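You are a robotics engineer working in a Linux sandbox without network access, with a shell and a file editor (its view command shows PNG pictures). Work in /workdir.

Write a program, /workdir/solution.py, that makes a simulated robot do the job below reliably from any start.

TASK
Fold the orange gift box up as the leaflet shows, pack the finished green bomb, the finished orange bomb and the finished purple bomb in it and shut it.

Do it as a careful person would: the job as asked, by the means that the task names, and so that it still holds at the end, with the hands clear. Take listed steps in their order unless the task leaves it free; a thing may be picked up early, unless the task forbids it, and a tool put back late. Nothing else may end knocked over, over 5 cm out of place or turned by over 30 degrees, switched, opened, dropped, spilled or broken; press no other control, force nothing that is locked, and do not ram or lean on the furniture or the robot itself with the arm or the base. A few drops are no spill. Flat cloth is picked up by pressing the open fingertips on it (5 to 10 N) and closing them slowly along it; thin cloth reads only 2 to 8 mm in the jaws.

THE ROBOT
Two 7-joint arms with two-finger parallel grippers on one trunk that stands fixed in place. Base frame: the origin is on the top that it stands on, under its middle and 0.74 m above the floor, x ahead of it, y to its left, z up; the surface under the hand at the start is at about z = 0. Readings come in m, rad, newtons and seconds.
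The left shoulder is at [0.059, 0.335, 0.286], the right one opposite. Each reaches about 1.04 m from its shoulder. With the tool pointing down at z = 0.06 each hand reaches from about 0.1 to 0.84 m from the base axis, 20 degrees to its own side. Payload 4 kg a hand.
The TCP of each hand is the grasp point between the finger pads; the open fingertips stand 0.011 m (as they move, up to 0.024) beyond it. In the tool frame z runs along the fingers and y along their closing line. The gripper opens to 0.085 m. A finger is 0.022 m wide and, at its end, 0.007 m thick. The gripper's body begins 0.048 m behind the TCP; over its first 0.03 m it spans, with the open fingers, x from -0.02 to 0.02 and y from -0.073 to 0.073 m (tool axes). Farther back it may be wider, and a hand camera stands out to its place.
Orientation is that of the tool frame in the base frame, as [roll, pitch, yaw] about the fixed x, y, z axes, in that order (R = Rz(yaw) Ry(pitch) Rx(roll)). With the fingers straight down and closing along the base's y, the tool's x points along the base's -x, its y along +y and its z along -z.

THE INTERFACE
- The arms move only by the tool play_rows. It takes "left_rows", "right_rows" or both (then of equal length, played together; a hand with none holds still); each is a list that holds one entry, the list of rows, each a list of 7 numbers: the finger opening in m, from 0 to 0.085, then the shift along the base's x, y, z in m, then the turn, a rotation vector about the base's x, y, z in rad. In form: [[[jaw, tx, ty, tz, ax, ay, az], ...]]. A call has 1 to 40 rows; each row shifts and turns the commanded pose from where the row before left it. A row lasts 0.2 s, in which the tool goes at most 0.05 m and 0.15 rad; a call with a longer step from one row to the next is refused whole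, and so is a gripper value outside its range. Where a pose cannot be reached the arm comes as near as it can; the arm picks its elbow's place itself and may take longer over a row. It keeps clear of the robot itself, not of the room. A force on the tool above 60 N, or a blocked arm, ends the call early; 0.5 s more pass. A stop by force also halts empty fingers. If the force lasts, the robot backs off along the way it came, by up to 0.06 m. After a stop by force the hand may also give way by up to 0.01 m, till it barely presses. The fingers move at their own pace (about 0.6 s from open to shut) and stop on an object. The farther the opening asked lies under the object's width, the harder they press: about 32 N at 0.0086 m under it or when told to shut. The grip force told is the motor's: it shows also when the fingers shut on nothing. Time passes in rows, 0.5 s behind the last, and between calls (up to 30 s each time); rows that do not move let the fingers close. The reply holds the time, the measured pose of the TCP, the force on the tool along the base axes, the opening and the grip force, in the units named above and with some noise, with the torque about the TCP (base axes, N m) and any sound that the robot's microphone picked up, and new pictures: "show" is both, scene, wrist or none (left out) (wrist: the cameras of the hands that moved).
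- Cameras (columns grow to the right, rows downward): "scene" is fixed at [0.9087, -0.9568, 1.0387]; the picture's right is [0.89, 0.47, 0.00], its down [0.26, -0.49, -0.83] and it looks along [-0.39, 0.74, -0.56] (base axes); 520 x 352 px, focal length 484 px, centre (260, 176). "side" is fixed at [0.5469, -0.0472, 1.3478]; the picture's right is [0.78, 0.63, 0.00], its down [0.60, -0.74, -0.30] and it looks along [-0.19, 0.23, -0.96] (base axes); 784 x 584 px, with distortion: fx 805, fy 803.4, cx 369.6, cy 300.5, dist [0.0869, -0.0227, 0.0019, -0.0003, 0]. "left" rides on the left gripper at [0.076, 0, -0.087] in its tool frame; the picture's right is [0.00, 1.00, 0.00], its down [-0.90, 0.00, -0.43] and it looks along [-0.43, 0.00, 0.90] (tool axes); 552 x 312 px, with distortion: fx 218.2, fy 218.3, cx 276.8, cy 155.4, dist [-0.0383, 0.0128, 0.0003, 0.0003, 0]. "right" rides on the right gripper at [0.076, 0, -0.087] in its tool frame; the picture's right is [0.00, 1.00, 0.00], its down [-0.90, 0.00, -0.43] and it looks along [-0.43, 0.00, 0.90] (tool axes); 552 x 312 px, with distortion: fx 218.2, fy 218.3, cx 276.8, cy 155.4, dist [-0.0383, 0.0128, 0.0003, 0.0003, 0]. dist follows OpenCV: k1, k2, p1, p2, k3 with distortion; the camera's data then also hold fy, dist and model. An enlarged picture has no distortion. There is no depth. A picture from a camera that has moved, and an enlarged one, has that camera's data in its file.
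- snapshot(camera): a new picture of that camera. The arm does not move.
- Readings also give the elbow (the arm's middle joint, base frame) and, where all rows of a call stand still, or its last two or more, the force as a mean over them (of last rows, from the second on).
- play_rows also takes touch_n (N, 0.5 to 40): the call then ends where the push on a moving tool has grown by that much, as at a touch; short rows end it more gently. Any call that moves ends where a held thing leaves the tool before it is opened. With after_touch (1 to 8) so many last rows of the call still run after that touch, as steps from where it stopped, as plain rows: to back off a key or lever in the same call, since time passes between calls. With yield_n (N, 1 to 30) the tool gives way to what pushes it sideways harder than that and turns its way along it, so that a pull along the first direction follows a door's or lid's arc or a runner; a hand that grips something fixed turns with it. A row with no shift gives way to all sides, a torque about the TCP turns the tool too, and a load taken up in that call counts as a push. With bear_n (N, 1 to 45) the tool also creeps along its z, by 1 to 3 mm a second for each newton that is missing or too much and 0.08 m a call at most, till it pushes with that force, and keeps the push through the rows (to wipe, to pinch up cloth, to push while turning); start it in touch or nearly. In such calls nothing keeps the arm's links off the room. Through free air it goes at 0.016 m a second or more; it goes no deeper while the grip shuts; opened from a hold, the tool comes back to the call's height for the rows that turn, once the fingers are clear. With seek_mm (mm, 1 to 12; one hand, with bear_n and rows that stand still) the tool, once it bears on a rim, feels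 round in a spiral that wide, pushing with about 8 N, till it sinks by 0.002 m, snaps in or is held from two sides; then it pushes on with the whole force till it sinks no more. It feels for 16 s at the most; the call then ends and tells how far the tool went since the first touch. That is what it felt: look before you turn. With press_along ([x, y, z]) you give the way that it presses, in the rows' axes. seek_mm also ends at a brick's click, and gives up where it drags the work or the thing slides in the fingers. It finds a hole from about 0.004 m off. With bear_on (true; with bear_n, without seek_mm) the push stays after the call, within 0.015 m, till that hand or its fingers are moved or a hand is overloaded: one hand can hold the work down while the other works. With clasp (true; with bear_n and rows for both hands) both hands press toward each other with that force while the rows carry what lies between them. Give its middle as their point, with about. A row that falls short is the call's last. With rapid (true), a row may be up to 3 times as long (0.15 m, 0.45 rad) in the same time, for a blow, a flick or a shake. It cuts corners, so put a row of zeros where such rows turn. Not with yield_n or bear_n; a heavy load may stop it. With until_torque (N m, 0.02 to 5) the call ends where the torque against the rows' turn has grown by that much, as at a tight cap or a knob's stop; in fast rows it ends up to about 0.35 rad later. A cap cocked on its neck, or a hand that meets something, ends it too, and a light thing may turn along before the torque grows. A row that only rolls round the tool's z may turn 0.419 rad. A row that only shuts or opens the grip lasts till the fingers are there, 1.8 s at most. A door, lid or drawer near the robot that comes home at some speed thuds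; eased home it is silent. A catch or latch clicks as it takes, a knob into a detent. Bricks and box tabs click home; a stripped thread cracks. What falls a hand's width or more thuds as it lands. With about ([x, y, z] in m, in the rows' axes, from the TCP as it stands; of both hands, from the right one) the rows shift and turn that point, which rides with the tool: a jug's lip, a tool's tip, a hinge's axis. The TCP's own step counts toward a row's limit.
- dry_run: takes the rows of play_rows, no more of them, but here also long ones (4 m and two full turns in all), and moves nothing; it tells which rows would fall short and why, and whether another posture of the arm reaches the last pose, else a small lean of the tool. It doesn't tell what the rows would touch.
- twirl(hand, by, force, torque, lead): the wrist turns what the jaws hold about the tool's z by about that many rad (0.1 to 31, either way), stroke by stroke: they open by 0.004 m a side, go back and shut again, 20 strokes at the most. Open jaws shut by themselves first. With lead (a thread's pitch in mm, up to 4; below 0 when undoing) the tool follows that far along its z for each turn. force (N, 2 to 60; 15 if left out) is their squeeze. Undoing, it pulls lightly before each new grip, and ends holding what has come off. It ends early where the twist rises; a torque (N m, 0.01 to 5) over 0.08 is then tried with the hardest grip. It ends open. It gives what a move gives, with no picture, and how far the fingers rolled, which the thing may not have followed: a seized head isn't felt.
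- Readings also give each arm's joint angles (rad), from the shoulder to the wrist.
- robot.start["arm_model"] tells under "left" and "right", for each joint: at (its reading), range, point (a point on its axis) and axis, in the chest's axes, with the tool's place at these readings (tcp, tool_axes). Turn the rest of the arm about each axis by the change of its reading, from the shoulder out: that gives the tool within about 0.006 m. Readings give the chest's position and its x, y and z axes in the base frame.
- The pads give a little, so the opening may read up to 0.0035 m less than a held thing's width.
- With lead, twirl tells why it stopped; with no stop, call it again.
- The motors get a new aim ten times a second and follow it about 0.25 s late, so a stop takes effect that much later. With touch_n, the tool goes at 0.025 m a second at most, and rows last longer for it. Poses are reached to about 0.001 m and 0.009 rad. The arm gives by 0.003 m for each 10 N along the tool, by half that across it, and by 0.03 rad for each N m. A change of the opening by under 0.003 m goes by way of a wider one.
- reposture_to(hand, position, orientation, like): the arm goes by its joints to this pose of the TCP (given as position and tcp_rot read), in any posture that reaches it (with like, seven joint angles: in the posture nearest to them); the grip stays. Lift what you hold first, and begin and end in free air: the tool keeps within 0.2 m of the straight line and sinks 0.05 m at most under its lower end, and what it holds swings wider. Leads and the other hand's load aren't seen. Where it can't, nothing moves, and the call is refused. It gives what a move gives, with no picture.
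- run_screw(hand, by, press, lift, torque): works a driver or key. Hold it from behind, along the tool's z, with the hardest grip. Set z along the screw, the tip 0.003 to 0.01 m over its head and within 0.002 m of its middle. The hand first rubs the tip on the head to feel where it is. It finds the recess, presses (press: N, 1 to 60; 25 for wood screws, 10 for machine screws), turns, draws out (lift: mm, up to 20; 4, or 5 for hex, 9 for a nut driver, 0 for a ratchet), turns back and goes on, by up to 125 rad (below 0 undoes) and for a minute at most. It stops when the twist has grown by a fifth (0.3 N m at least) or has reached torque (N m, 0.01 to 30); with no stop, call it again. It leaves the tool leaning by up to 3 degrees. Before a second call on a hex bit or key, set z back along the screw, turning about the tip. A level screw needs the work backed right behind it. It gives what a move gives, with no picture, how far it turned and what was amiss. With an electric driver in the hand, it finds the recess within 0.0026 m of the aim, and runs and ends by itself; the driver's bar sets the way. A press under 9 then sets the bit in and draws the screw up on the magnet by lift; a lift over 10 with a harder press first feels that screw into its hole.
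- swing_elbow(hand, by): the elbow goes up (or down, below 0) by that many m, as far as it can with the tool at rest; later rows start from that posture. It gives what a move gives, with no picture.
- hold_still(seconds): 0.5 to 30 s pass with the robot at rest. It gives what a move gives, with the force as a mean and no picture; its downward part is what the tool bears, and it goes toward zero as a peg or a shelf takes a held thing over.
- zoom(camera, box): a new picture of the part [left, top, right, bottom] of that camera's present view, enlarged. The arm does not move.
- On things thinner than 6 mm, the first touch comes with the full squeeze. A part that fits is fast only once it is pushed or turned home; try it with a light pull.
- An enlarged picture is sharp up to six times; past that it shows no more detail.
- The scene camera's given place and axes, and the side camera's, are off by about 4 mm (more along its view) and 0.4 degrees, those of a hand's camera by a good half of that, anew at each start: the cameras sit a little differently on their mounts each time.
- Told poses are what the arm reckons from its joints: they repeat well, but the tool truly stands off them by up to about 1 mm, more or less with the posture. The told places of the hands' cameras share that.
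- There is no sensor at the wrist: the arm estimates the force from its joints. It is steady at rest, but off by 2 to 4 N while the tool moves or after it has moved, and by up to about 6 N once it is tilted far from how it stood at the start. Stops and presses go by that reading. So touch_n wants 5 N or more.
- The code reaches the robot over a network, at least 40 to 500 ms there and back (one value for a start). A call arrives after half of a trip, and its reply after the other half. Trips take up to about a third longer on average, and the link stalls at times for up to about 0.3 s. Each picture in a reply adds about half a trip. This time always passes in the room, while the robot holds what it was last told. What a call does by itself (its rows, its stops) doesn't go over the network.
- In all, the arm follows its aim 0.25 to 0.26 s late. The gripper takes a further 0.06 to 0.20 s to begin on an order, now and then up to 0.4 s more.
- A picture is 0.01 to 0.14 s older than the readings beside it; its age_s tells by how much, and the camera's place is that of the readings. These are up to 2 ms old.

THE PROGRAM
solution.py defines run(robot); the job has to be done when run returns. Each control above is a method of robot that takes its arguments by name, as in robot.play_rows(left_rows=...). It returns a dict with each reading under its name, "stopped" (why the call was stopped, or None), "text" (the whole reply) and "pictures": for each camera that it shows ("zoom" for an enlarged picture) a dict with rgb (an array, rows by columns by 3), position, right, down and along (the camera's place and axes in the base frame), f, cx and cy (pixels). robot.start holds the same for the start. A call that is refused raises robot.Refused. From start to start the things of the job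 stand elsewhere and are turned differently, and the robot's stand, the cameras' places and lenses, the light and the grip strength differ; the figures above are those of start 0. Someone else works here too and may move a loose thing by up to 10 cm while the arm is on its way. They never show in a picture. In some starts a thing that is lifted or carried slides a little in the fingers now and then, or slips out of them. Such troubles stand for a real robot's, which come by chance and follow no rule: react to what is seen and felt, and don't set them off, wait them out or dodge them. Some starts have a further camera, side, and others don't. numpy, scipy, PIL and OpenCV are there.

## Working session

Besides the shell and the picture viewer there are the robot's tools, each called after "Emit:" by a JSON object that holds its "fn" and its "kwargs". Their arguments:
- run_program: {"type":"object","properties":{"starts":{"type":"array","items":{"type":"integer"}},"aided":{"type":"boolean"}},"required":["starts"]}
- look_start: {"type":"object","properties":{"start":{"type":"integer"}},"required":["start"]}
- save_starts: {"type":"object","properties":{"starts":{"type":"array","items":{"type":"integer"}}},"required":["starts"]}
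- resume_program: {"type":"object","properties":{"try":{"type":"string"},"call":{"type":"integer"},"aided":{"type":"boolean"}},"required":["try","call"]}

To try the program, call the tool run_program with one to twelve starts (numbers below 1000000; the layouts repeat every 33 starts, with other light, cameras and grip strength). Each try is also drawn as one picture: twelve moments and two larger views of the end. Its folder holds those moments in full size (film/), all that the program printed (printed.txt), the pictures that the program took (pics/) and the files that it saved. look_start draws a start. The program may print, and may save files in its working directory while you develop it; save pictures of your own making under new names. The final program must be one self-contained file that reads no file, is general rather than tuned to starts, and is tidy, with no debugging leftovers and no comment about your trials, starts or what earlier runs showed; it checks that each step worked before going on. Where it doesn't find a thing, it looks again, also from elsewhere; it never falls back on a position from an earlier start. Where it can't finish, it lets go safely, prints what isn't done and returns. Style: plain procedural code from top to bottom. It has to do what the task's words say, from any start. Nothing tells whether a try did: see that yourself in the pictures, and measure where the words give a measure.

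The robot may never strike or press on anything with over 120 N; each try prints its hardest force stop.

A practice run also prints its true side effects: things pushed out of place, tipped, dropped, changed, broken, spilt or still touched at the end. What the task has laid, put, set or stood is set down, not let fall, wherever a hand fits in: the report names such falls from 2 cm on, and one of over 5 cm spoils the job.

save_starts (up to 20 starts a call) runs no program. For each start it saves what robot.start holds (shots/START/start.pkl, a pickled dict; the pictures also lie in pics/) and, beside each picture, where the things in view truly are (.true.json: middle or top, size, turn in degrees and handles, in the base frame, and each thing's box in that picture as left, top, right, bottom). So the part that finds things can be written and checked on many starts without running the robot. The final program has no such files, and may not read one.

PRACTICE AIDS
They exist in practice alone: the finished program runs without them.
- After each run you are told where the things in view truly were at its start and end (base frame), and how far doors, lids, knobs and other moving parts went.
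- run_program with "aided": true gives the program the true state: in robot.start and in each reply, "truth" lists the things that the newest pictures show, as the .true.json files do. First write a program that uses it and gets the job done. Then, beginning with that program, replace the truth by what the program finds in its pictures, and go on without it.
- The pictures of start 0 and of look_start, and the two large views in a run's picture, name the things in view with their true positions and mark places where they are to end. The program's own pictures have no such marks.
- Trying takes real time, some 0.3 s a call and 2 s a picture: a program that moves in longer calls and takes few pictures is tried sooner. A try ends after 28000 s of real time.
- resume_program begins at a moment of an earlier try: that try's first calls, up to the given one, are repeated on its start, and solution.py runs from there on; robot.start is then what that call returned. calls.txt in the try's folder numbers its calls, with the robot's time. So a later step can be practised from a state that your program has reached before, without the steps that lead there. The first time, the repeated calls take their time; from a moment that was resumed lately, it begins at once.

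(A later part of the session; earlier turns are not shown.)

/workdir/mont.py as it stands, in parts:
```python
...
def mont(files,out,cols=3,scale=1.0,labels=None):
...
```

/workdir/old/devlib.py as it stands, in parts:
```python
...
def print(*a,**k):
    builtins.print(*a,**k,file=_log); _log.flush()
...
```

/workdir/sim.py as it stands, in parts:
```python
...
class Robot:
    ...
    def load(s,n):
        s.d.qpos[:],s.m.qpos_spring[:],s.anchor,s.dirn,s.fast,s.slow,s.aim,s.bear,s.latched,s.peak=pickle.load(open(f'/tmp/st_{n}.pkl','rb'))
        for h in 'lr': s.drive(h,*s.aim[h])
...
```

```bash
cd /workdir; cat src/c_see.py src/c_track.py
```

```text
# ---------------------------------------------------------------- maps of the table

CELL = 4.
MAP_X, MAP_Y = np.meshgrid(np.arange(-300, 800, CELL), np.arange(-850, 850, CELL), indexing='ij')


def on_map(values, x, y):
    i = np.clip(np.rint((x - MAP_X[0, 0]) / CELL).astype(int), 0, MAP_X.shape[0] - 1)
    j = np.clip(np.rint((y - MAP_Y[0, 0]) / CELL).astype(int), 0, MAP_X.shape[1] - 1)
    return values[i, j]


def distance_from(region):
    """Each cell's distance from a region, below zero inside it."""
    return CELL * (ndimage.distance_transform_edt(~region) - ndimage.distance_transform_edt(region))


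def disc(x, y, radius):
    return np.hypot(MAP_X - x, MAP_Y - y) - radius


# The trunk, its foot and the arms' bases, each with what lies behind it, as a map of distances and a height.
ROBOT_PARTS = [(np.hypot(np.maximum(MAP_X - x, 0), abs(MAP_Y) - y) - radius, height)
               for x, y, radius, height in ((0, 0, 28, 1000), (40, 0, 35, 70), (60, 330, 55, 400))]


# ---------------------------------------------------------------- pictures

def project(view, points):
    """Pixel columns, rows and depths of points in the base frame."""
    local = (points - view.place) @ view.axes
    depth = np.maximum(local[..., 2], 15)
    return view.cx + view.f * local[..., 0] / depth, view.cy + view.f * local[..., 1] / depth, depth


def pixel(image, u, v, outside=0):
    """The image's values at these places."""
    u, v = np.rint(u).astype(int), np.rint(v).astype(int)
    inside = (u >= 0) & (u < image.shape[1]) & (v >= 0) & (v < image.shape[0])
    return np.where(inside, image[v * inside, u * inside], outside)


def aim_camera(view, mount):
    """Correct the camera's told pose by a shift and a turn in its own axes."""
    place, axes = view.told
    view.place, view.axes = place + axes @ mount[:3], axes @ turn(*mount[3:])


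def robot_balls(hand):
    """Balls (x, y, z, radius) that cover what a hand's camera may see of the robot."""
    def link(a, b, radius):
        return np.linspace([*a, radius], [*b, radius], 12)

    tcp, axes, gap = measured(other(hand))
    balls = np.concatenate([HAND_BALLS, [[0, side * gap / 2, z, 24] for side in (1, -1) for z in (15, 40)]])
    parts = [np.c_[tcp + (balls[:, :3] * [1, 1, -1] + [0, 0, 24]) @ axes.T, balls[:, 3]], link([0, 0, 20], [0, 0, 500], 35)]
    for name in HANDS:
        parts += [link(SHOULDER[name] * [1, 1, 0.1], SHOULDER[name], 55), link(SHOULDER[name], 1000 * np.array(S.last[name + '_elbow']), 55)]
    return np.concatenate(parts)


def unhidden(view):
    """The pixels that the robot does not hide."""
    v, u = np.indices(view.rgb.shape[:2])
    aside = abs(u - view.cx) - 1.9 * measured(view.hand)[2] / 2
    free = (v < 180 + 0.6 * np.maximum(aside - 35, 0)) & (v < 286)
    if holds_bomb(view.hand):
        free &= np.hypot(u - view.cx, v - 205) > 62
    else:
        free |= (aside < -12) & (v < 286)
    free, balls = (free & (view.rgb.sum(-1) > 0)).astype(np.uint8), robot_balls(view.hand)
    for u, v, depth, radius in zip(*project(view, balls[:, :3]), balls[:, 3]):
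        if depth > 60:
            cv2.circle(free, (int(u), int(v)), int(view.f * (radius + 8) / depth), 0, -1)
    return cv2.erode(free, np.ones((3, 3), np.uint8)) > 0


def read_colours(view):
    """Measure the picture's colours against the bare table's and tell card (1) from what is surely no card (-1)."""
    v, u = np.indices(view.free.shape)
    rays = np.stack([u - view.cx, v - view.cy, 0 * u + view.f], -1) @ view.axes.T
    spots = view.place - rays * view.place[2] / np.minimum(rays[..., 2:], -1)
    view.over_table = on_map(S.table, spots[..., 0], spots[..., 1]) > 5
    colours = view.rgb[view.over_table & view.free]
    if len(colours) < 500:
        raise Failed('the table is not in view')
    blueness = colours[:, 2] / (colours[:, 0] + 20)
    view.colour = cv2.GaussianBlur(view.rgb / np.median(colours[blueness >= np.quantile(blueness, 0.6)], 0), (0, 0), 0.6) + 0.01
    red, green, blue = np.moveaxis(view.colour, -1, 0)
    card = (green < 0.68 * red) & (blue < 0.47 * red) & (red > 0.3)
    clear = ((green > 0.74 * red) | (blue > 0.6 * red)) & (red > 0.35)
    view.card = (card.astype(np.float32) - clear) * view.free
    standing = np.clip((0.475 - green / red) / 0.05, -1, 1) * (view.card > 0)  # card that stands upright shows a deeper orange
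    view.evidence = np.float32(np.dstack([np.where(view.over_table, view.card, np.minimum(view.card, 0)), 0.6 * standing * view.over_table]))
    view.chroma, view.shade = (red - blue) / (red + blue + 0.1), np.log(red)


def take_view(hand):
    """A new picture of a hand's camera, without distortion."""
    shot = dbg_snap(S.robot.snapshot(camera=hand))['pictures'][hand]
    dbg_shot(hand, shot)
    lens = np.array([[shot['f'], 0, shot['cx']], [0, shot.get('fy', shot['f']), shot['cy']], [0, 0, 1]])
    even = np.array([[shot['f'], 0, shot['cx']], [0, shot['f'], shot['cy']], [0, 0, 1]])
    view = SimpleNamespace(hand=hand, f=shot['f'], cx=shot['cx'], cy=shot['cy'],
                           told=(1000 * np.array(shot['position']), np.array([shot['right'], shot['down'], shot['along']]).T),
                           rgb=cv2.undistort(np.float32(shot['rgb']), lens, np.array(shot.get('dist', np.zeros(5))), None, even))
    aim_camera(view, S.mounts[hand])
    view.free = unhidden(view)
    read_colours(view)
    return view


# ---------------------------------------------------------------- following the box

NAMES = list(PANELS)
MOVED_BY = np.array([[hangs_on(panel, crease) for crease in NAMES] for panel in NAMES])


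def make_rims():
    """Points along the panels' outlines (panel, place, direction, way out), and each panel's sides as half planes."""
    rims, sides = [], []
    for index, name in enumerate(NAMES):
        outline = np.array([[x, y, 0.] for x, y in PANELS[name][3]])
        points, directions = along_outline(outline, 9)
        outward = np.cross(directions, [0, 0, 1])
        outward *= np.sign(((points - outline.mean(0)) * outward).sum(1))[:, None]
        rims.append(np.c_[np.full(len(points), index), points, directions, outward])
        sides.append(np.resize(np.unique(np.c_[outward[:, :2], (points * outward).sum(1)].round(3), axis=0), (8, 3)))
    rims = np.concatenate(rims)
    return rims[:, 0].astype(int), rims[:, 1:4], rims[:, 4:7], rims[:, 7:], np.array(sides)


RIM_PANEL, RIM_POINT, RIM_ALONG, RIM_OUT, PANEL_SIDES = make_rims()


def posed(box, angles):
    """The panels' axes and shifts in the base frame."""
    axes, shifts = frames(angles)
    return turn(z=box[2]) @ axes, to_world(shifts, box)


def first_hit(view, pose, points):
    """How far behind each point its ray from the camera first meets the card."""
    axes, shifts = pose
    start = np.einsum('kj,kji->ki', view.place - shifts, axes)[:, None]
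    rays = (points - view.place) @ axes
    share = -start[..., 2] / (rays[..., 2] + 1e-9)
    spots = start[..., :2] + share[..., None] * rays[..., :2]
    met = (spots @ PANEL_SIDES[..., :2].transpose(0, 2, 1) < PANEL_SIDES[:, None, :, 2] + 0.5).all(-1) & (share > 0)
    return (np.where(met, share, np.inf).min(0) - 1) * np.linalg.norm(points - view.place, axis=1)


def rims_seen(view, pose, which=slice(None)):
    """The rim points' places, their ways out across the line of sight, and how far behind them the next card is."""
    axes, shifts = pose[0][RIM_PANEL[which]], pose[1][RIM_PANEL[which]]
    points, along, outward = (np.einsum('nij,nj->ni', axes, part[which]) for part in (RIM_POINT, RIM_ALONG, RIM_OUT))
    across = np.cross(points + shifts - view.place, along)
    across *= np.sign((across * outward).sum(1, keepdims=True)) / (np.linalg.norm(across, axis=1, keepdims=True) + 1e-9)
    points += shifts + HALF_CARD * axes[..., 2] * np.sign((across * axes[..., 2]).sum(1, keepdims=True))
    return points, across, np.minimum(first_hit(view, pose, points + 1.5 * across), first_hit(view, pose, points + 6 * across))


def across_picture(view, points, across):
    """Where points lie in the picture, the direction of `across` there, and the pixels that a millimetre along it makes."""
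    u, v, _ = project(view, points)
    normal = (across @ view.axes)[:, :2]
    length = np.linalg.norm(normal, axis=1)
    return u, v, normal / length[:, None], view.f / ((points - view.place) @ view.axes[:, 2] * length)


def measure_outline(view, pose, reach):
    """Measure, in pixels, how far the card's edges lie from the model's: by colour against the table, else by shading.

    Returns the rim points found, their places, ways out, pixels a mm and distances, and how many of the outline's points were met and sought."""
    points, across, behind = rims_seen(view, pose)
    u, v, normal, scale = across_picture(view, points, across)
    offsets = np.arange(-reach - 3, reach + 3.1, 0.5)
    us, vs = np.float32(u[:, None] + offsets * normal[:, :1]), np.float32(v[:, None] + offsets * normal[:, 1:])
    chroma, shade = (cv2.remap(image, us, vs, cv2.INTER_LINEAR) for image in (view.chroma, view.shade))
    card, free = pixel(view.card, us, vs), pixel(view.free, us, vs, False)
    inside = (card[:, :-12] > 0) & free[:, 6:-6] & free[:, 12:]
    against_table = inside & (card[:, 12:] < 0) & np.isinf(behind)[:, None]
    shaded = ~against_table.any(1, keepdims=True) & (reach < 6)
    step = np.where(shaded, abs(shade[:, 4:-8] - shade[:, 8:-4]) / 2, chroma[:, 4:-8] - chroma[:, 8:-4])
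    edges = np.where(shaded, inside, against_table)
    best = np.clip((step * edges / (1 + (offsets[6:-6] / reach) ** 2)).argmax(1), 1, step.shape[1] - 2)
    before, peak, after = (step[np.arange(len(best)), best + shift] for shift in (-1, 0, 1))
    distance = offsets[6 + best] + 0.5 * np.clip((before - after) / np.minimum(2 * (before - 2 * peak + after), -1e-6), -1, 1)
    shown = (behind > 8) & (scale > 0) & free[:, len(offsets) // 2]
    found = shown & edges[np.arange(len(best)), best] & (peak > 0.08)
    sought = shown & np.isinf(behind) & pixel(view.over_table, u, v, False)
    return np.flatnonzero(found), points[found], across[found], scale[found], distance[found], (found & sought & (abs(distance) < 1.5)).sum(), sought.sum()


def refine(views, box, angles, play_of, mount_play=(0.5, 0.05)):
    """Fit the box's pose, the creases (each within its play) and the cameras' mounts to the card's outline in the views.

    Returns these and the share of the outline that was met."""
    start = np.array([*box, *(angles.get(name, 0) for name in NAMES), *S.mounts['left'], *S.mounts['right']], float)
    stiffness = 1 / np.array([50, 50, 20, *(play_of[name] for name in NAMES), *np.tile(np.repeat(mount_play, 3), 2)]) ** 2
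    state, mount_at = start.copy(), {'left': slice(-12, -6), 'right': slice(-6, None)}
    hinges, hinge_axes = (np.array([[*PANELS[name][part], 0.] for name in NAMES]) for part in (1, 2))
    for reach in (12, 12, 8, 8, 5, 5, 3, 3, 3):
        pose = posed(state[:3], dict(zip(NAMES, state[3:])))
        hinge, hinge_axis = np.einsum('kij,kj->ki', pose[0], hinges) + pose[1], np.einsum('kij,kj->ki', pose[0], hinge_axes)
        normal, pull, met, total = np.diag(stiffness), stiffness * (start - state), 0, 0
        for view in views:
            aim_camera(view, state[mount_at[view.hand]])
            rim, points, across, scale, distance, hits, sought = measure_outline(view, pose, reach)
            slope = np.zeros((len(rim), len(state)))
            slope[:, :2] = across[:, :2]
            slope[:, 2] = np.radians(np.cross(points - [*state[:2], 0], across)[:, 2])
            slope[:, 3:-12] = np.radians((np.cross(points[:, None] - hinge, across[:, None]) * hinge_axis).sum(-1)) * MOVED_BY[RIM_PANEL[rim]]
            slope[:, mount_at[view.hand]] = -np.c_[across @ view.axes, np.radians(np.cross(points - view.place, across) @ view.axes)]
            slope *= scale[:, None]
            weight = 1 / (1 + (3.5 * distance / reach) ** 2)
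            normal += (slope.T * weight) @ slope
            pull += (slope.T * weight) @ distance
            met, total = met + hits, total + sought
        state += np.linalg.solve(normal, pull)
    return state[:3], dict(zip(NAMES, state[3:])), {hand: state[mount_at[hand]] for hand in HANDS}, met / max(total, 1)


def drawn_card(view, pose):
    """The model as a picture: where there is card, and whether it stands (1) or lies (-1) there."""
    image = np.zeros(view.evidence.shape, np.float32)
    outlines = [(np.array(PANELS[name][3]) @ axes[:, :2].T + shift, axes[:, 2]) for name, axes, shift in zip(NAMES, *pose)]
    for outline, normal in sorted(outlines, key=lambda panel: panel[0][:, 2].mean()):
        u, v, _ = project(view, outline)
        upward = normal[2] * np.sign(normal @ (view.place - outline[0]))
        cv2.fillConvexPoly(image, np.int32(np.c_[u, v] * 8), (1, float(np.interp(upward, [0.3, 0.85], [1, -1]))), shift=3)
    return image


def near_card(view, pixels):
    return cv2.dilate(drawn_card(view, posed(S.box, S.angles))[..., 0], np.ones((2 * pixels + 1,) * 2, np.uint8)) > 0


def likeness(views, box, angles):
    """How well a shape agrees with the views."""
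    pose = posed(box, angles)
    return sum(np.vdot(view.evidence, drawn_card(view, pose)) for view in views)


def seek_box(views, box, angles, reach, swing, unsure=()):
    """A few poses near `box` in which the panels that do not hang on an unsure crease lie well on card."""
    def best_of(boxes, points):
        spots = np.stack(np.broadcast_arrays(*placed_at(points, boxes), points[:, 2]), -1)
        cover = sum(pixel(view.evidence[..., 0], *project(view, spots)[:2]).mean(-1) for view in views)
        return cover.max(), boxes[cover.argmax()]

    outlines = [outline for name, outline in folded(angles).items() if not any(hangs_on(name, crease) for crease in unsure if crease != 'floor')]
    inner, outer = (np.concatenate([share * along_outline(outline, spacing)[0] + (1 - share) * outline.mean(0) for outline in outlines])
                    for share, spacing in ((0.65, 45), (0.93, 28)))
    shifts, near = np.arange(-reach, reach + 1, 10 + reach / 50), np.arange(-16, 17, 4)
    covers, boxes = zip(*[best_of(box + lattice(shifts, shifts, [yaw]), inner) for yaw in np.arange(-swing, swing + 1, 6)])
    peaks = np.flatnonzero(covers == ndimage.maximum_filter1d(covers, 5))
    return [best_of(boxes[peak] + lattice(near, near, np.arange(-8, 9, 2)), outer)[1] for peak in sorted(peaks, key=lambda peak: -covers[peak])[:5]]


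def seek_creases(views, box, angles, hoped):
    """The angles of the creases in `hoped` that suit the views best, searched from where they were and from where they should be."""
    turns = [{name: 1} for name in hoped if name != 'floor']
    turns += [{name: 1, child: way} for name in hoped for child in hoped if PANELS[child][0] == name for way in [1 if name == 'floor' else -1]]

    def worth(shape):
        return likeness(views, box, shape) - 1.5 * sum(min(abs(shape[name] - hoped[name]), 40) for name in hoped)

    def climbed(angles):
        for steps in (np.arange(-120, 121, 6), np.arange(-18, 19, 3), np.arange(-4, 5)):
            for ways in turns:
                tries = [{**angles, **{name: angles[name] + way * step for name, way in ways.items()}} for step in sorted(steps, key=abs)]
                angles = max((shape for shape in tries if all(RANGES[name][0] <= shape[name] <= RANGES[name][1] for name in ways) or shape == angles),
                             key=worth)
        return angles

    return max(climbed({**angles, **hoped}), climbed(angles), key=worth) if hoped else angles


RANGES = {name: (-60, 125) if name[0] in ('ear', 'wing') or name in ('lid', 'tuck') else (0, 45 if name == 'floor' else 112) for name in NAMES}


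def follow(views, reach=130):
    """Find the box's pose anew, and the angles of the creases in S.hoped. Tells whether the outline then fits the pictures."""
    def fitted(box):
        fit = refine(views, box, seek_creases(views, box, angles, hoped), play_of)
        return refine(views, fit[0], seek_creases(views, fit[0], angles, {name: fit[1][name] for name in hoped}), play_of) if hoped else fit

    angles, hoped = {name: angle(name) for name in NAMES}, S.hoped
    play_of = {name: 15 if name in hoped else 0.01 if name == 'floor' else 2.5 for name in NAMES}
    fits = [fitted(S.box)]
    if fits[0][3] < 0.72:
        fits += [fitted(box) for box in seek_box(views, S.box, angles, reach, min(0.45 * reach, 180), hoped)[:3]]
    box, found, _, met = max(fits, key=lambda fit: fit[3])
    if met > 0.58:
        loose = ('front', 'back', 'lid') if found['back'] > 50 else ()
        S.box, S.angles, S.hoped = box, {name: np.clip(found[name], *RANGES[name]) if name in (*hoped, *loose) else angles[name] for name in NAMES}, {}
    dbg_seen('look', met, hoped)
    return met > 0.58
```

```bash
cd /workdir; cat src/c_view.py src/dev.py watch.py; cat plan10.py; cat mock2.py; cat res.py; cat lg.py
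```

```text
# ---------------------------------------------------------------- the table and what stands on it

def from_above(views, image_of):
    """A map of the table's plane: the mean of an image over the views that show each cell, and their number."""
    total, count = 0, 0
    for view in views:
        u, v, _ = project(view, np.stack([MAP_X, MAP_Y, 0 * MAP_X], -1))
        total, count = total + pixel(image_of(view) * view.free, u, v), count + pixel(view.free, u, v, False)
    return total / np.maximum(count, 1), count


def find_table(views):
    """Take the rectangle that holds the most cells of the table's colour and the fewest others."""
    def best_span(sums):
        rise = np.r_[0, np.cumsum(sums)]
        end = (rise - np.minimum.accumulate(rise)).argmax()
        return slice(rise[:end + 1].argmin(), end)

    def rectangle(yaw):
        cells = [np.rint((cos(a) * MAP_X + sin(a) * MAP_Y)[::2, ::2] / 8 + 150).astype(int) for a in (yaw, yaw + 90)]
        turned, across = np.bincount((300 * cells[0] + cells[1]).ravel(), votes[::2, ::2].ravel(), 90000).reshape(300, 300), slice(110, 190)
        for _ in range(3):
            along = best_span(turned[:, across].sum(1))
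            across = best_span(turned[along].sum(0))
        return turned[along, across].sum(), yaw, along, across

    votes, _ = from_above(views, lambda view: np.where((abs(view.chroma) < 0.1) & (view.shade > -0.8), 1, np.where(view.card > 0, -0.3, -1)))
    _, yaw, *spans = max(map(rectangle, range(-45, 45)), key=lambda found: found[0])
    inside = [abs((cos(a) * MAP_X + sin(a) * MAP_Y) / 8 + 150.5 - (span.start + span.stop) / 2) < (span.stop - span.start) / 2
              for a, span in zip((yaw, yaw + 90), spans)]
    S.table = -distance_from(inside[0] & inside[1])


def bomb_pixels(view, colour):
    """1 where the picture has the bomb's colour, -1 where it has not, 0 where it cannot tell."""
    red, green, blue = np.moveaxis(view.colour, -1, 0)
    if colour == 'orange':
        return view.card * ~near_card(view, 3)
    mine = (green > 1.2 * red) & (green > 1.2 * blue) if colour == 'green' else (blue > 1.35 * green) & (red > 1.1 * green)
    return (2. * (mine & (view.colour.sum(-1) > 0.3)) - 1) * view.free


def seek_bomb(views, colour, near=None):
    """The best place for a ball of that colour, with other colours around it, and how well it fits (up to 1)."""
    def fits(places):
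        heights = BOMB_RADIUS + np.where(on_map(S.board, *places.T) < 0, BOARD_HEIGHT, 0)
        centres, total, count = np.c_[places, heights], 0, 0
        for view, image in zip(views, images):
            rays = centres - view.place
            right = np.cross(view.axes[:, 1], rays)
            right, down = (way / np.linalg.norm(way, axis=1, keepdims=True) for way in (right, np.cross(rays, right)))
            seen = pixel(image, *project(view, centres[:, None] + ring[:, :1] * right[:, None] + ring[:, 1:] * down[:, None])[:2])
            total, count = total + seen @ signs, count + abs(seen) @ abs(signs)
        return centres, total / (count + 0.2 * len(views)) - (0 if near is None else np.linalg.norm(centres[:, :2] - near[:2], axis=1) / 1500)

    ring = BOMB_RADIUS * np.array([[share * cos(a), share * sin(a)] for share in (0.6, 0.88, 1.12, 1.3) for a in range(0, 360, 20)])
    signs, images = np.repeat([1, 1, -1, -1], 18) / 72, [bomb_pixels(view, colour) for view in views]
    places = np.stack([MAP_X, MAP_Y, 0 * MAP_X + 32], -1)[(S.table > -10) & (S.leaflet > -20)]
    places = places[sum(pixel(ndimage.maximum_filter(image, 5), *project(view, places)[:2]) for view, image in zip(views, images)) > 0, :2]
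    if not len(places):
        return None, 0
    centres, scores = fits(places)
    centres, scores = fits(centres[scores.argmax(), :2] + lattice(range(-6, 7), range(-6, 7)))
    return centres[scores.argmax()], scores.max()


def find_leaflet(views):
    """The distances from the leaflet, which is known by its orange drawings."""
    drawn, count = from_above(views, lambda view: (view.chroma > 0.2) & ~near_card(view, 6))
    drawn = ndimage.binary_opening((drawn > 0.22) & (count > 0) & (S.table > 25) & (S.board > 60), iterations=2)
    if not drawn.any():
        return disc(0, 0, -1000)
    groups, _ = ndimage.label(distance_from(drawn) < 70)
    cells = np.argwhere(drawn & (groups == np.bincount(groups[drawn]).argmax()))
    return distance_from(cv2.fillConvexPoly(np.zeros(drawn.shape, np.uint8), cv2.convexHull(np.int32(cells[:, ::-1])), 1) > 0) - 25


def note_things():
    """List what the hands and the card must keep clear of, each as a map of distances and a height."""
    S.things = [(S.board, BOARD_HEIGHT + 1), (S.leaflet, 280)] + [(disc(*centre[:2], 30), 74) for centre in S.bombs.values() if not in_box(centre)]


def find_things(views):
    """Find the bombs, the board under them and the leaflet. Tells whether all bombs were seen."""
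    S.board, S.leaflet, found = disc(0, 0, np.inf), disc(0, 0, -1000), {}
    for colour in ('green', 'purple', 'orange'):
        found[colour], fit = seek_bomb(views, colour, np.mean([*found.values()], 0) if colour == 'orange' else None)
        dbg_log(colour, found[colour], '%.2f' % fit)
        if fit < 0.35:
            return False
    a, b = max(((a, b) for a in found.values() for b in found.values()), key=lambda ends: np.linalg.norm(ends[0] - ends[1]))
    X, Y, _ = np.moveaxis(to_box(np.stack([MAP_X, MAP_Y, 0 * MAP_X], -1), [*(a + b)[:2] / 2, angle_of(*(b - a)[:2])]), -1, 0)
    S.bombs, S.board = found, distance_from((abs(X) < 50 + np.linalg.norm(b - a) / 2) & (abs(Y) < 60))
    S.leaflet = find_leaflet(views)
    note_things()
    return True


# ---------------------------------------------------------------- looking

def views_from_above(x, y, yaw=0):
    travel({hand: world_pose([np.clip(x, 300, 450), np.clip(y, -280, 280) + side * 150, 380], pointing_down(side * yaw), 85)
            for hand, side in zip(HANDS, SIDES)})
    return [take_view(hand) for hand in HANDS]


def survey():
    """Find the table, the flat blank and the other things, and learn from the blank how the cameras sit on the hands."""
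    def fitted(views, box):
        return refine(views, box, {}, dict.fromkeys(NAMES, 0.01), (2.5, 0.25))

    for x, y in ((440, 0), (400, 200), (400, -200)):
        S.table, S.mounts = -disc(150, 0, 380), {hand: np.zeros(6) for hand in HANDS}
        views = views_from_above(x, y)
        find_table(views)
        for view in views:
            read_colours(view)
        box, _, _, met = max((fitted(views, box) for box in seek_box(views, np.array([300., 0, 0]), {}, 400, 180)), key=lambda fit: fit[3])
        if met < 0.5:
            continue
        x, y, _ = to_world([0, 59, 0], box)
        for yaw in (60, -60, 0):
            views += views_from_above(x + 45 * cos(yaw), y, yaw)
        S.box, _, S.mounts, met = fitted(views, box)
        find_table(views)
        dbg_seen('survey', met)
        if met > 0.7 and find_things(views):
            return
    raise Failed('finding the blank and the bombs')


def look(hands=HANDS):
    """See where the box is and what the creases that were worked on have come to."""
    if not follow([take_view(hand) for hand in hands]):
        raise Failed('the box is not as expected')


def look_from_above():
    """Find the box from above, if need be from several places. Returns the views."""
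    x, y, _ = to_world([0, 59, 0])
    for spot, reach in (((x + 45, y), 130), ((x, y, 50), 200), ((440, 0), 400), ((400, 200), 400), ((400, -200), 400)):
        views = views_from_above(*spot)
        if follow(views, reach):
            return views
        S.hoped = {**S.angles, **S.hoped}
    raise Failed('finding the box again')
# ---- development only
import builtins
np.set_printoptions(precision=1,suppress=True,linewidth=200)
_log=open('log.txt','w'); T={}; ONLY=[]; CAM={}
def log(*a): builtins.print(*a,file=_log); _log.flush()
def dbg_note(r):
    for l in (r.get('text') or '').split('\n'):
        if 'click' in l or 'thud' in l or 'crack' in l: log('  SOUND',l[:200])
    t=r.get('truth')
    if t:
        if isinstance(t,dict): t=t.get('things',t)
        for x in t: T[x['name'].replace('orange gift box ','')]=x
    return r
def dbg_stop(why):
    if ('changed by' not in why and ('held thing' not in why or S.bombs and A().get('TF',0)>30)) or 'other arm' in why: log('  STOP',why[:200], [l for l in S.last['text'].split('\n') if 'short' in l][0][:300] if 'reach' in why else '')
def A(): return {''.join(w[0] for w in k.split()).upper():v['now'] for k,v in T.items() if 'now' in v and (not ONLY or ''.join(w[0] for w in k.split()).upper() in ONLY)}
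def brief():
    if 'orange gift box' not in T: return ''
    b=T['orange gift box']
    return f"[{b['centre'][0]*1000:.0f} {b['centre'][1]*1000:.0f} {b['yaw']:.0f}"+(f" t{b['tilt']}" if b['tilt'] else '')+'] '+' '.join(f'{k}={v:.0f}' for k,v in sorted(A().items()) if abs(v)>1.5)
def dbg(t,h=None,q=False):
    if S.rehearsal is not None: return
    s=''
    if h:
        s=f"{h[0]} {tip(h).round(0)} F{force(h).round(0)} g{measured(h)[2]:.0f}".replace('. ',' ').replace('.]',']')
        if q: s+=' q'+str(np.degrees(S.last[h+'_joint angles']).round().astype(int))
    log(t,' '.join(s.split()),brief())
def true_box():
    t=T['orange gift box']; S.box=np.array([t['centre'][0]*1000,t['centre'][1]*1000,t['yaw']],float)
def dbg_all():
    r=dbg_note(S.robot.snapshot(camera='side')); CAM['side']=r['pictures']['side']
def dbg_look(X=0,Y=0,Z=60,half=200,cam='scene'):
    if cam not in CAM: CAM[cam]=(S.robot.start.get('pictures') or {}).get(cam) or S.robot.snapshot(camera=cam)['pictures'][cam]
    c=CAM[cam]; P=to_world([X,Y,Z])/1000-c['position']; z=P@c['along']
    u=c['cx']+c['f']*(P@c['right'])/z; v=c['cy']+c['f']*(P@c['down'])/z
    H,W=c['rgb'].shape[:2]; a=half/1000*c['f']/z; b=a*H/W
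    dbg_note(S.robot.zoom(camera=cam,box=[int(max(0,u-a)),int(max(0,v-b)),int(min(W,u+a)),int(min(H,v+b))]))
def dbg_view(*a,**k): pass
def dbg_save(n): pass
LOCAL=False
def dbg_quiet():
    if not LOCAL: S.robot.zoom(camera='left',box=[270,0,280,6])
# ---- development: compares what is seen with the truth, records pictures
import pickle
TNAMES={'front':'front wall','back':'back wall','lid':'lid','tuck':'tuck flap'}
for _s,_n in((1,'right'),(-1,'left')):
    TNAMES.update({('ear',_s,1):_n+' back ear',('ear',_s,-1):_n+' front ear',('wing',_s):_n+' lid wing',('outer',_s):_n+' outer wall',('top',_s):_n+' wall top',('inner',_s):_n+' inner wall'})
SHOTS=[]
def short(n): return n[:2].upper() if isinstance(n,str) else n[0][0].upper()+''.join('+' if k>0 else '-' for k in n[1:])
def true_state():
    if 'orange gift box' not in T: return None
    t=T['orange gift box']
    return dict(box=np.array([t['centre'][0]*1000,t['centre'][1]*1000,t['yaw']],float),tilt=t['tilt'],angles={k:T[n]['now'] for k,n in TNAMES.items() if n in T},
        bombs={c:1000*np.array(T[f'finished {c} bomb']['centre']) for c in('green','orange','purple') if f'finished {c} bomb' in T})
def dbg_log(*a): log(' ',*a)
def dbg_snap(r): return dbg_note(r)
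def dbg_shot(hand,shot):
    p=dict(shot); p['rgb']=cv2.imencode('.png',np.asarray(p['rgb']))[1]
    with open('shots.pkl','ab') as f: pickle.dump(dict(hand=hand,pic=p,last={k:v for k,v in S.last.items() if k not in('pictures','truth')},truth=true_state(),
        box=S.box,angles=dict(S.angles),hoped=dict(S.hoped),mounts=dict(S.mounts),bombs=dict(S.bombs),holder=bool(S.holder)),f)
    SHOTS.append(hand)
def dbg_seen(tag,met,hoped=()):
    t=true_state(); s=f'  #{len(SHOTS)} {tag} {met:.2f} t={S.last["clock"]:.0f}'
    if t:
        e=S.box-t['box']-[*(turn(z=t['box'][2])@[0,-51*(1-cos(t['tilt'])),0])[:2],0]; e[2]=wrap(e[2]); ta={**t['angles'],'floor':t['tilt']}
        s+=f' err{e} '+' '.join('%s=%.0f/%.0f'%(short(k),angle(k),ta.get(k,np.nan)) for k in hoped)
    else: s+=f' {S.box} '+' '.join('%s=%.0f'%(short(k),angle(k)) for k in hoped)
    if tag=='survey': s+=str([np.r_[m[:3],10*m[3:]] for m in S.mounts.values()]).replace('array','')
    log(s)
def dbg_bomb(colour,centre,fit):
    t=true_state(); log(f'  #{len(SHOTS)} bomb {colour} {fit:.2f}',centre,'err',centre-t['bombs'][colour] if t and centre is not None and colour in t['bombs'] else '')
def dbg_end():
    dbg('end'); t=true_state(); log('clock',S.last['clock'],t and {c:to_box(p,t['box']).round() for c,p in t['bombs'].items()})
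    if S.box is not None: dbg_look(0,0,50,170); dbg_quiet()
from plan6 import *
import sys
def hold2(side,X,yaw,lean,spin):
    pl,ax,g=at(-side,X,0,0,yaw=yaw,lean=lean,gap=72)
    ax=turn(z=-side*-spin)@ax
    pose=world_pose(to_world([-side*X,0,0]),ax,72)
    hold_down(arm(-side),pose,[shifted(pose,dz=130)],42)
def mk(yaw,lean):
    def bw(side,X,Y,Z,back=0): return at(side,X,Y,Z,yaw,lean,-back,y=-7 if yaw==180 else 7)
    return bw
def com_room(boxes): return on_map(S.table,*placed_at(np.array([[0,48,0.]]),boxes))[:,0]-40
def ex(room):
    l=limits(room); l.insert(0,(lambda b,a:com_room(b),np.zeros((1,3)))); return room
for n in map(int,sys.argv[1:]):
    scene(n); R=wall_rooms(); print('layout',n,S.box.round())
    back={}
    for H in ((175,0,25,0),(215,180,25,0),(215,0,8,0),(205,0,30,45),(205,0,30,-45)):
      for yaw,lean in ((180,10),(0,10)):
        G['behind_wall']=mk(yaw,lean)
        for side in SIDES:
          for wing in SIDES:
            back[H,yaw,side,wing]=ex(room_for([(hold2,side,*H),(stand_back_wall,side,wing),(fold_back_wall,side,wing,159)],[{'floor':25,'back':25,'front':22},{'back':25},{'back':60},{'back':155,'lid':-10}]))
    tops({'crease':R['crease'],'back':back},n=7,least=-5,yaws=range(-175,180,8))
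"""kinematic test of the whole flow on true layouts with noisy pushes: mock2.py N..."""
import sys,time,world,glob
src=open('mock.py').read()
exec(open('solution.py').read())
exec(src[src.index('class Mock'):src.index('def dbg_look')])
def dbg_look(*a): pass
rng=np.random.default_rng(int(__import__('os').environ.get('SEED',0))); OUT=[]; WORST={}; STAGE=['']
def log(*a): OUT.append(' '.join(' '.join(map(str,a)).split()))
def survey():
    keep=S.last,dict(S.aim); world.setup(globals(),N); S.last,S.aim=keep
    S.board=S.things[1][0]; S.leaflet=S.things[2][0] if len(S.things)>2 else disc(0,0,-1000); S.angles={}; S.hoped={}; note_things()
def follow(v,reach=0): S.angles={**S.angles,**S.hoped}; S.hoped={}; return True
def seek_bomb(v,c,near): return near,(0 if in_box(near) else .7)
def take_view(h): pass
_pb=push_blank
def push_blank(hand,axes,spot,normal,boxes):
    _pb(hand,axes,spot,normal,boxes); d=offset(boxes[-1],boxes[0]); L=apart(boxes[-1],boxes[0])
    S.box=boxes[0]+d*[*[1-abs(rng.normal(0,.1))]*2,1.05-abs(rng.normal(0,.2))]+rng.normal(0,1,3)*[1,1,.3]*(1+.04*L)
    c=card_room(S.box[None],card_points([S.angles]))[0]
    if c<-3: log('  TOUCH %.0f'%c)
_rows=Mock.play_rows
def rows(s,**k):
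    if S.table is not None:
      for h in HANDS:
        p,ax=s.p[h][0].copy(),s.p[h][1]
        for r in (k.get(h+'_rows') or [[]])[0]:
            p=p+r[1:4]; ax=Rotation.from_rotvec(r[4:]).as_matrix()@ax
            m=reach_margin(h,1000*p,ax[:,2],ax[:,0]); b=hand_balls(1000*p,ax); c=clearance(*b.T,HAND_BALLS[:,3],[t for t in S.things if t[1]>100]+ROBOT_PARTS)
            f=sys._getframe(1); names=[]
            while f: names.append(f.f_code.co_name); f=f.f_back
            who='<'.join([n for n in names if n not in('call','play','move','touch')][:2])
            for tag,v in(('reach',m),('hit',c)):
                if v<WORST.get((tag,who),(0,))[0]: WORST[tag,who]=round(float(v)),h[0],(1000*p).round()
    return _rows(s,**k)
Mock.play_rows=rows
for N in map(int,sys.argv[1:]):
    OUT.clear(); WORST.clear(); S.table=None; t=time.time(); print('==== layout',N,end=' '); run(Mock())
    s=''
    for l in OUT:
        if l.startswith('room'): s+='\n  '+l.replace('. ',' ').replace('.]',']')+' '
        elif l.startswith('pushed'): s+='p'+(l[9:].split(']')[0].replace('. ',' ')+']' if __import__('os').environ.get('V') else '')
        elif l.startswith('carried'): s+='c'
        elif l.startswith('=='): s+=' '+l.split()[1][:5]+'-'+l.split()[-2][:4]
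        elif 'TOUCH' in l or 'FAILED' in l or l.startswith(("grip","back wall")): s+=' ('+l+')'
    print(s[1:]); print('  cpu %.0f clock %.0f'%(time.time()-t,S.last['clock']),*['\n  ! %s %s %s'%(*k,v) for k,v in WORST.items()],flush=True)
def refresh():
    for cam in ('scene','left','right'): dbg_note(S.robot.snapshot(camera=cam))
def setup(robot):
    begin(robot); dbg_note(robot.start); refresh(); true_box()
    for X,Y,Z in ((0,50,140),(0,-50,50),(100,0,60),(-100,0,60)): dbg_look(X,Y,Z,40)
    st=true_state(); S.box=st['box']; S.angles=st['angles']; S.bombs=st['bombs']
    for h in HANDS: S.aim[h]=S.aim[h][0],S.aim[h][1],max(0,round(S.aim[h][2]))
    S.angles={'front':91,'back':85,**S.angles}
    dbg('start'); log('missing',[k for k in NAMES if k not in S.angles])
"""lg.py RUN START [from-pattern] [keys]: condensed log; only angles that changed by >=2 since last shown"""
import sys,re
run,st=sys.argv[1:3]; frm=sys.argv[3] if len(sys.argv)>3 else ''; skip=sys.argv[4] if len(sys.argv)>4 else '^hold|^room \\d+, 0 at|^touched|^at |^closed|^ear|^edge'
on=not frm; last={}; lb=''
for l in open(f'runs/{run}_start{st}/log.txt'):
    l=re.sub(r'\s+',' ',l).replace('. ',' ').replace('.]',']').replace('[ ','[').strip()
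    if frm and re.search(frm,l): on=True
    if not on or re.search(skip,l): continue
    a={k:int(v) for k,v in re.findall(r' ([A-Z]{1,3})=(-?\d+)',l)}; l=re.sub(r' [A-Z]{1,3}=-?\d+','',l)
    m=re.search(r' \[[-\d t]+\]$',l)
    if m:
        ch={k:a.get(k,0) for k in {*a,*last} if abs(a.get(k,0)-last.get(k,0))>=(2 if k in('BW','FW','L','TF') else 4)}; last.update(ch)
        if m.group(0)==lb: l=l[:m.start()]
        lb=m.group(0); l+=''.join(f' {k}={v}' for k,v in sorted(ch.items()))
    print(l[:230])
t=open(f'runs/{run}_start{st}/printed.txt').read()
if 'Traceback' in t: print(t[t.index('Traceback'):][-700:])
```

```bash
cd /workdir; python3 lg.py 061 100 'grip green' | head -70; ls runs/061_start100/pics | tail -30; sed -n 410,445p runs/061_start100/calls.txt | cut -c1-200; cat runs/061_start100/printed.txt | tail
```

```text
grip green right 0 -19 [394 -156 91] BW=86 FW=90 L=-21 LBE=89 LFE=90 LIW=87 LLW=99 LOW=90 LWT=92 RBE=89 RFE=90 RIW=91 RLW=101 ROW=90 RWT=89 TF=52
#99 bomb green 0.69 [278 144 37.5] err [2 -4 -0.5]
#100 bomb green 0.76 [278 145 37.5] err [2 -3 -0.5]
STOP stopped in row 6 (right hand): the held thing left the tool; the commanded pose is now the measured one
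FAILED packing the green bomb: the green bomb was not picked up
STOP stopped in row 1 (right hand): the held thing left the tool; the commanded pose is now the measured one
#102 look 0.98 t=1066 err[0.1 -1.5 -0.3]
== packing the green bomb
#104 bomb green 0.53 [261 -11 25.5] err [-1 -5 -2.5]
room -3, 24 at [380 -251 68]
carried to [380 -251 68] r [29 -51 200] F[0 2 -1] g30 [385 -240 69]
#106 look 0.83 t=1102 err[0.4 -2.8 -0.5]
#108 look 0.93 t=1108 err[-0.6 -1.3 -0.4]
grip green right 0 9
#109 bomb green 0.67 [263 -7 25.5] err [1 -1 -2.5]
#110 bomb green 0.65 [262 -7 25.5] err [0 -1 -2.5]
FAILED packing the green bomb: the green bomb was not picked up
#112 look 0.84 t=1156 err[0.3 -2.3 -0.4]
== packing the green bomb
#114 bomb green 0.59 [259 -7 25.5] err [-3 -3 -2.5]
#116 look 0.93 t=1169 err[-0.7 -1.2 -0.5]
grip green right 0 -1
#117 bomb green 0.64 [263 -4 25.5] err [1 0 -2.5]
#118 bomb green 0.67 [260 -5 25.5] err [-2 -1 -2.5]
FAILED packing the green bomb: the green bomb was not picked up
#120 look 0.83 t=1216 err[0.6 -2.6 -0.4]
== packing the green bomb
#122 bomb green 0.57 [258 -4 25.5] err [-4 -3 -2.5]
#124 look 0.91 t=1229 err[-0.9 -1.4 -0.4]
grip green right 0 -1
#125 bomb green 0.65 [262 -3 25.5] err [0 -2 -2.5]
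#126 bomb green 0.67 [260 -3 25.5] err [-2 -2 -2.5]
FAILED packing the green bomb: the green bomb was not picked up
#128 look 0.84 t=1277 err[0.3 -2.6 -0.5]
== packing the green bomb
#130 bomb green 0.58 [261 -3 25.5] err [-1 -3 -2.5]
#132 look 0.91 t=1290 err[-1 -1.2 -0.4]
grip green right 0 -1
#133 bomb green 0.63 [261 -3 25.5] err [-1 -3 -2.5]
#134 bomb green 0.67 [260 -1 25.5] err [-2 -1 -2.5]
FAILED packing the green bomb: the green bomb was not picked up
#136 look 0.82 t=1339 err[0.5 -2.5 -0.4]
== packing the green bomb
#138 bomb green 0.58 [259 -1 25.5] err [-3 -3 -2.5]
#140 look 0.94 t=1354 err[-0.8 -1.4 -0.4]
grip green right 0 -1
#141 bomb green 0.65 [262 1 25.5] err [0 -1 -2.5]
#142 bomb green 0.67 [260 0 25.5] err [-2 -2 -2.5]
FAILED packing the green bomb: the green bomb was not picked up
#144 look 0.84 t=1402 err[0.5 -2.3 -0.4]
== packing the green bomb
#146 bomb green 0.59 [262 0 25.5] err [0 -3 -2.5]
#148 look 0.94 t=1415 err[-0.8 -1.3 -0.4]
grip green right 0 -11
#149 bomb green 0.60 [263 1 25.5] err [1 -2 -2.5]
#150 bomb green 0.65 [261 3 25.5] err [-1 0 -2.5]
FAILED packing the green bomb: the green bomb was not picked up
#152 look 0.84 t=1464 err[0.6 -2.2 -0.4]
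== packing the green bomb
end
clock 1481.1 {'green': array([185., 202., 28]), 'orange': array([388., 302., 38]), 'purple': array([454., 364., 38])}
574_right.json
574_right.png
580_right.json
580_right.png
582_right.json
582_right.png
597_left.json
597_left.png
598_right.json
598_right.png
600_left.json
600_left.png
601_right.json
601_right.png
604_left.json
604_left.png
605_right.json
605_right.png
610_right.json
610_right.png
612_right.json
612_right.png
628_left.json
628_left.png
629_right.json
629_right.png
640_zoom.json
640_zoom.png
641_zoom.json
641_zoom.png
410 1131.2 s play_rows
411 1132.5 s play_rows
412 1134.3 s play_rows
413 1135.6 s play_rows
414 1137.2 s play_rows
415 1138.9 s play_rows
416 1142.7 s play_rows
417 1144.1 s play_rows
418 1146.8 s reposture_to
419 1150.9 s reposture_to
420 1154.2 s play_rows
421 1155.5 s play_rows
422 1155.7 s snapshot
423 1156.1 s snapshot
424 1159.1 s play_rows
425 1159.4 s snapshot
426 1159.7 s snapshot
427 1168.0 s play_rows
428 1169.3 s play_rows
429 1169.5 s snapshot
430 1169.8 s snapshot
431 1175.0 s play_rows
432 1178.9 s play_rows
433 1180.0 s play_rows
434 1181.1 s play_rows
435 1181.3 s snapshot
436 1183.5 s play_rows
437 1183.8 s snapshot
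438 1186.4 s play_rows
439 1188.1 s play_rows
440 1190.2 s play_rows
441 1191.5 s play_rows
442 1192.8 s play_rows
443 1194.8 s play_rows
444 1196.3 s play_rows
445 1198.0 s play_rows
Trouble in creasing the tuck: a pose is out of reach
Trouble in packing the green bomb: the green bomb was not picked up
Trouble in packing the green bomb: the green bomb was not picked up
Trouble in packing the green bomb: the green bomb was not picked up
Trouble in packing the green bomb: the green bomb was not picked up
Trouble in packing the green bomb: the green bomb was not picked up
Trouble in packing the green bomb: the green bomb was not picked up
Trouble in packing the green bomb: the green bomb was not picked up
Not done: packing the green bomb and all that follows it.
```

```bash
cd /workdir; cat recs.py | head -60; cat plan6.py; cat world.py; cat mont.py; ls runs/061_start100
```

```text
import pickle,numpy as np,cv2,glob
def load(p):
    if not p.endswith('.pkl'): p=f'/workdir/runs/{p}/rec.pkl'
    f=open(p,'rb'); R=[]
    while True:
        try: r=pickle.load(f)
        except EOFError: return R
        for c in r['pics'].values(): c['rgb']=cv2.imdecode(c['rgb'],1)
        R.append(r)
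from world import *; import time,sys,cv2
G=loadG(); globals().update({k:v for k,v in G.items() if not k.startswith('__')})
def limits(room): return [c.cell_contents for c in room.__closure__ if isinstance(c.cell_contents,list)][0]
def why(room,box,under=18):
    out=[]
    for f,*a in limits(room):
        m=f(box[None],*a)[0]
        if m<under:
            rows=np.array(a[0]); n=f.__name__
            if n=='table_room': out.append('table%.0f'%m); continue
            i=np.argmin([f(box[None],r[None],*a[1:])[0] for r in rows]); r=rows[i]
            s='%s%.0f@(%.0f %.0f %.0f)'%(n.split('_')[0],m,*r[:3])
            if n in('ball_room','card_room'):
                x,y=placed_at(r[None],box[None]); s+='>'+'BLbbbTfA'[np.argmin([clearance(x,y,r[2],0,[o])[0] for o in S.things+ROBOT_PARTS])]
            if n=='arm_room':
                h=HANDS[0 if a[1]*sin(box[2])>0 else 1]; t,fi,c=[v[0,0] for v in from_rows(r[None],box[None])]; w=t-WRIST_BACK*fi; s+=' %s L%.0f'%(h[0],np.linalg.norm(w-SHOULDER[h]))
            out.append(s)
    return ' '.join(out)
def scene(n):
    setup(G,n); S.angles={}; S.board=S.things[1][0]; S.leaflet=S.things[2][0] if len(S.things)>2 else disc(0,0,-1000); note_things()
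def wall_rooms():
    creasing = {(side,c): room_for([(hold_back_wall, side), (crease_front_wall, side,c, 6), (crease_back_wall, side,c)],[{}, {'floor': 25, 'back': 25, "front": 30}]) for side in SIDES for c in SIDES}
    back = {(side, wing): room_for([(hold_side_flap, side), (stand_back_wall, side, wing), (fold_back_wall, side, wing, 159)],[{'back': 25}, {'back': 60}, {'back': 155, 'lid': -10}]) for side in SIDES for wing in (side, -side)}
    front = {(side,c): room_for([(hold_side_flap, side), (fold_front_wall, side,c, 158)], [{'back': 90}]) for side in SIDES for c in SIDES}
    return dict(crease=creasing,back=back,front=front)
def tops(rooms,least=-25,n=3,yaws=range(-175,180,7)):
    L=lattice(range(110,520,12),range(-400,401,14),yaws); room=all_of([any_of(r.values()) for r in rooms.values()]); m=room(L,least); out=[]
    for i in np.argsort(-m):
        if m[i]<least or len(out)>=n: break
        if all(apart(L[i],L[j])>130 for j in out): out.append(i)
    for i in out:
        b=L[i]
        for _ in range(2): A=b+lattice(range(-9,10,3),range(-9,10,3),range(-4,5,2)); b=A[room(A).argmax()]
        print('  ',b,'m%.0f'%room(b[None])[0],' | '.join(f'{k}{s} {why(r[s],b)}' for k,r in rooms.items() for s in [max(r,key=lambda s:r[s](b[None])[0])]),flush=True)
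if __name__=='__main__':
    for n in map(int,sys.argv[1:]):
        scene(n); R=wall_rooms(); print('layout',n,S.box.round())
        for k in R['back']:
            print(' back',k); tops({'back':{k:R['back'][k]}},n=2)
        print(' crease'); tops({'crease':R['crease']})
"""true layouts for offline planning"""
import json,glob,numpy as np
def loadG():
    G={}; exec(''.join(open(f).read() for f in sorted(glob.glob('src/[a-y]_*.py'))),G)
    for k in 'dbg dbg_note dbg_stop dbg_view dbg_look log'.split(): G[k]=lambda *a,**k:None
    return G
TAB={int(k):v for k,v in json.load(open('tables.json')).items()}
TAB.update({2:[0,432,-660],23:[0,476,-404],28:[-45,372,-505],29:[-45,372,-505],18:[0,730,-500],30:[0,730,-520]})
def truth(s):
    d={}
    for f in glob.glob(f'shots/{s}/pics/*.true.json'):
        for t in json.load(open(f))['things']: d[t['name']]=t
    return d
def setup(G,s):
    S=G['S']; d=truth(s); X,Y=G['MAP_X'],G['MAP_Y']; cos,sin=G['cos'],G['sin']
    def rect(cx,cy,a,hu,hv): return (abs((X-cx)*cos(a)+(Y-cy)*sin(a))<hu)&(abs(-(X-cx)*sin(a)+(Y-cy)*cos(a))<hv)
    a,e,v0=TAB[s][:3]; a=round(a/45)*45; u,v=e-400,v0+550
    S.table=-G['distance_from'](rect(u*cos(a)-v*sin(a),u*sin(a)+v*cos(a),a,400,550))
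    B={c:1000*np.array(d[f'finished {c} bomb']['centre']) for c in('green','orange','purple')}; S.bombs=B; w=B['purple']-B['green']
    S.things=[(np.min([G['disc'](*p[:2],30) for p in B.values()],0),74),(G['distance_from'](rect(*B['orange'][:2],G['angle_of'](*w[:2]),140,60)),13)]
    if s in(18,30): cx,cy,a={18:(571,-46,-104),30:(568,135,-94)}[s]; S.things.append((G['distance_from'](rect(cx,cy,a,215,90)),280))
    b=d['orange gift box']; S.box=np.array([1000*b['centre'][0],1000*b['centre'][1],b['yaw']])
    for h in G['HANDS']: S.aim[h]=G['ready'](1)
    S.last={h+k:v for h in G['HANDS'] for k,v in(('_position',[0,0,0]),('_tcp_rot',[0,0,0]),('_finger_gap',0))}
import cv2,sys,numpy as np
def mont(files,out,cols=3,scale=1.0,labels=None):
    ims=[cv2.imread(f) if isinstance(f,str) else f for f in files]
    if len({i.shape for i in ims})>1: ims=[cv2.resize(i,(520,int(i.shape[0]*520/i.shape[1])),interpolation=cv2.INTER_AREA) for i in ims]
    h=max(i.shape[0] for i in ims); w=max(i.shape[1] for i in ims)
    rows=(len(ims)+cols-1)//cols
    M=np.zeros((rows*h,cols*w,3),np.uint8)
    for k,i in enumerate(ims):
        i=i.copy()
        lab=labels[k] if labels else (files[k][-28:] if isinstance(files[k],str) else str(k))
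        cv2.putText(i,lab,(3,14),0,0.45,(0,255,255),1)
        M[(k//cols)*h:(k//cols)*h+i.shape[0],(k%cols)*w:(k%cols)*w+i.shape[1]]=i
    if scale!=1: M=cv2.resize(M,None,fx=scale,fy=scale,interpolation=cv2.INTER_AREA if scale<1 else cv2.INTER_CUBIC)
    cv2.imwrite(out,M)
if __name__=='__main__':
    mont(sys.argv[4:],sys.argv[1],int(sys.argv[2]),float(sys.argv[3]))
calls.txt
film
film.png
log.txt
pics
printed.txt
shots.pkl
solution.py
```

```bash
cd /workdir; cat > sh.py <<'E'
import pickle,numpy as np,cv2
def shots(run):
    f=open(f'/workdir/runs/{run}/shots.pkl','rb'); R=[]
    while True:
        try: r=pickle.load(f)
        except EOFError: return R
        r['pic']['rgb']=cv2.imdecode(r['pic']['rgb'],1); R.append(r)
E
python3 - <<'E'
from sh import *; from mont import mont
R=shots('061_start100'); ims=[];lab=[]
for i in (98,99,100,101,102,103,108,109,116,117,149):
    r=R[i]; p=r['pic']; c=r['truth']['bombs'].get('green'); P=c/1000-np.array(p['position']); z=P@p['along']; u=p['cx']+p['f']*(P@p['right'])/z; v=p['cy']+p['f']*(P@p['down'])/z
    a=int(p['f']*0.06/z); im=cv2.copyMakeBorder(p['rgb'][...,::-1],200,200,200,200,0)
    cr=im[int(v)+200-a:int(v)+200+a,int(u)+200-a:int(u)+200+a]
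    if cr.size: ims.append(cv2.resize(cr,(260,260),interpolation=cv2.INTER_CUBIC)); lab.append(f'{i} {r["hand"]} z{z*1000:.0f}'); print(i,c,r['last']['clock'])
mont(ims,'v/a.png',4,1,lab)
E
grep -n "" runs/061_start100/calls.txt | sed -n 372,402p | cut -c1-100
```

```text
98 [276. 148.  38.] 1026.2
99 [276. 148.  38.] 1027.9
100 [262.  -6.  28.] 1065.6
101 [262.  -6.  28.] 1065.6
102 [262.  -6.  28.] 1069.6
103 [262.  -6.  28.] 1069.6
108 [262.  -6.  28.] 1122.1
109 [262.  -6.  28.] 1123.8
116 [262.  -4.  28.] 1181.1
117 [262.  -4.  28.] 1183.5
149 [262.   3.  28.] 1430.7
372:372 1041.9 s play_rows
373:373 1043.7 s play_rows
374:374 1045.6 s play_rows
375:375 1046.9 s play_rows
376:376 1048.8 s play_rows
377:377 1050.5 s play_rows
378:378 1051.8 s play_rows
379:379 1054.5 s reposture_to
380:380 1060.1 s reposture_to
381:381 1063.8 s play_rows
382:382 1065.6 s play_rows
383:383 1065.8 s snapshot
384:384 1066.2 s snapshot
385:385 1069.6 s play_rows
386:386 1069.9 s snapshot
387:387 1070.3 s snapshot
388:388 1080.8 s play_rows
389:389 1084.8 s play_rows
390:390 1086.0 s play_rows
391:391 1090.2 s play_rows
392:392 1093.7 s play_rows
393:393 1096.4 s play_rows
394:394 1101.5 s play_rows
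395:395 1101.7 s snapshot
396:396 1102.0 s snapshot
397:397 1106.8 s play_rows
398:398 1107.9 s play_rows
399:399 1108.1 s snapshot
400:400 1108.4 s snapshot
401:401 1114.2 s play_rows
402:402 1119.3 s play_rows
```

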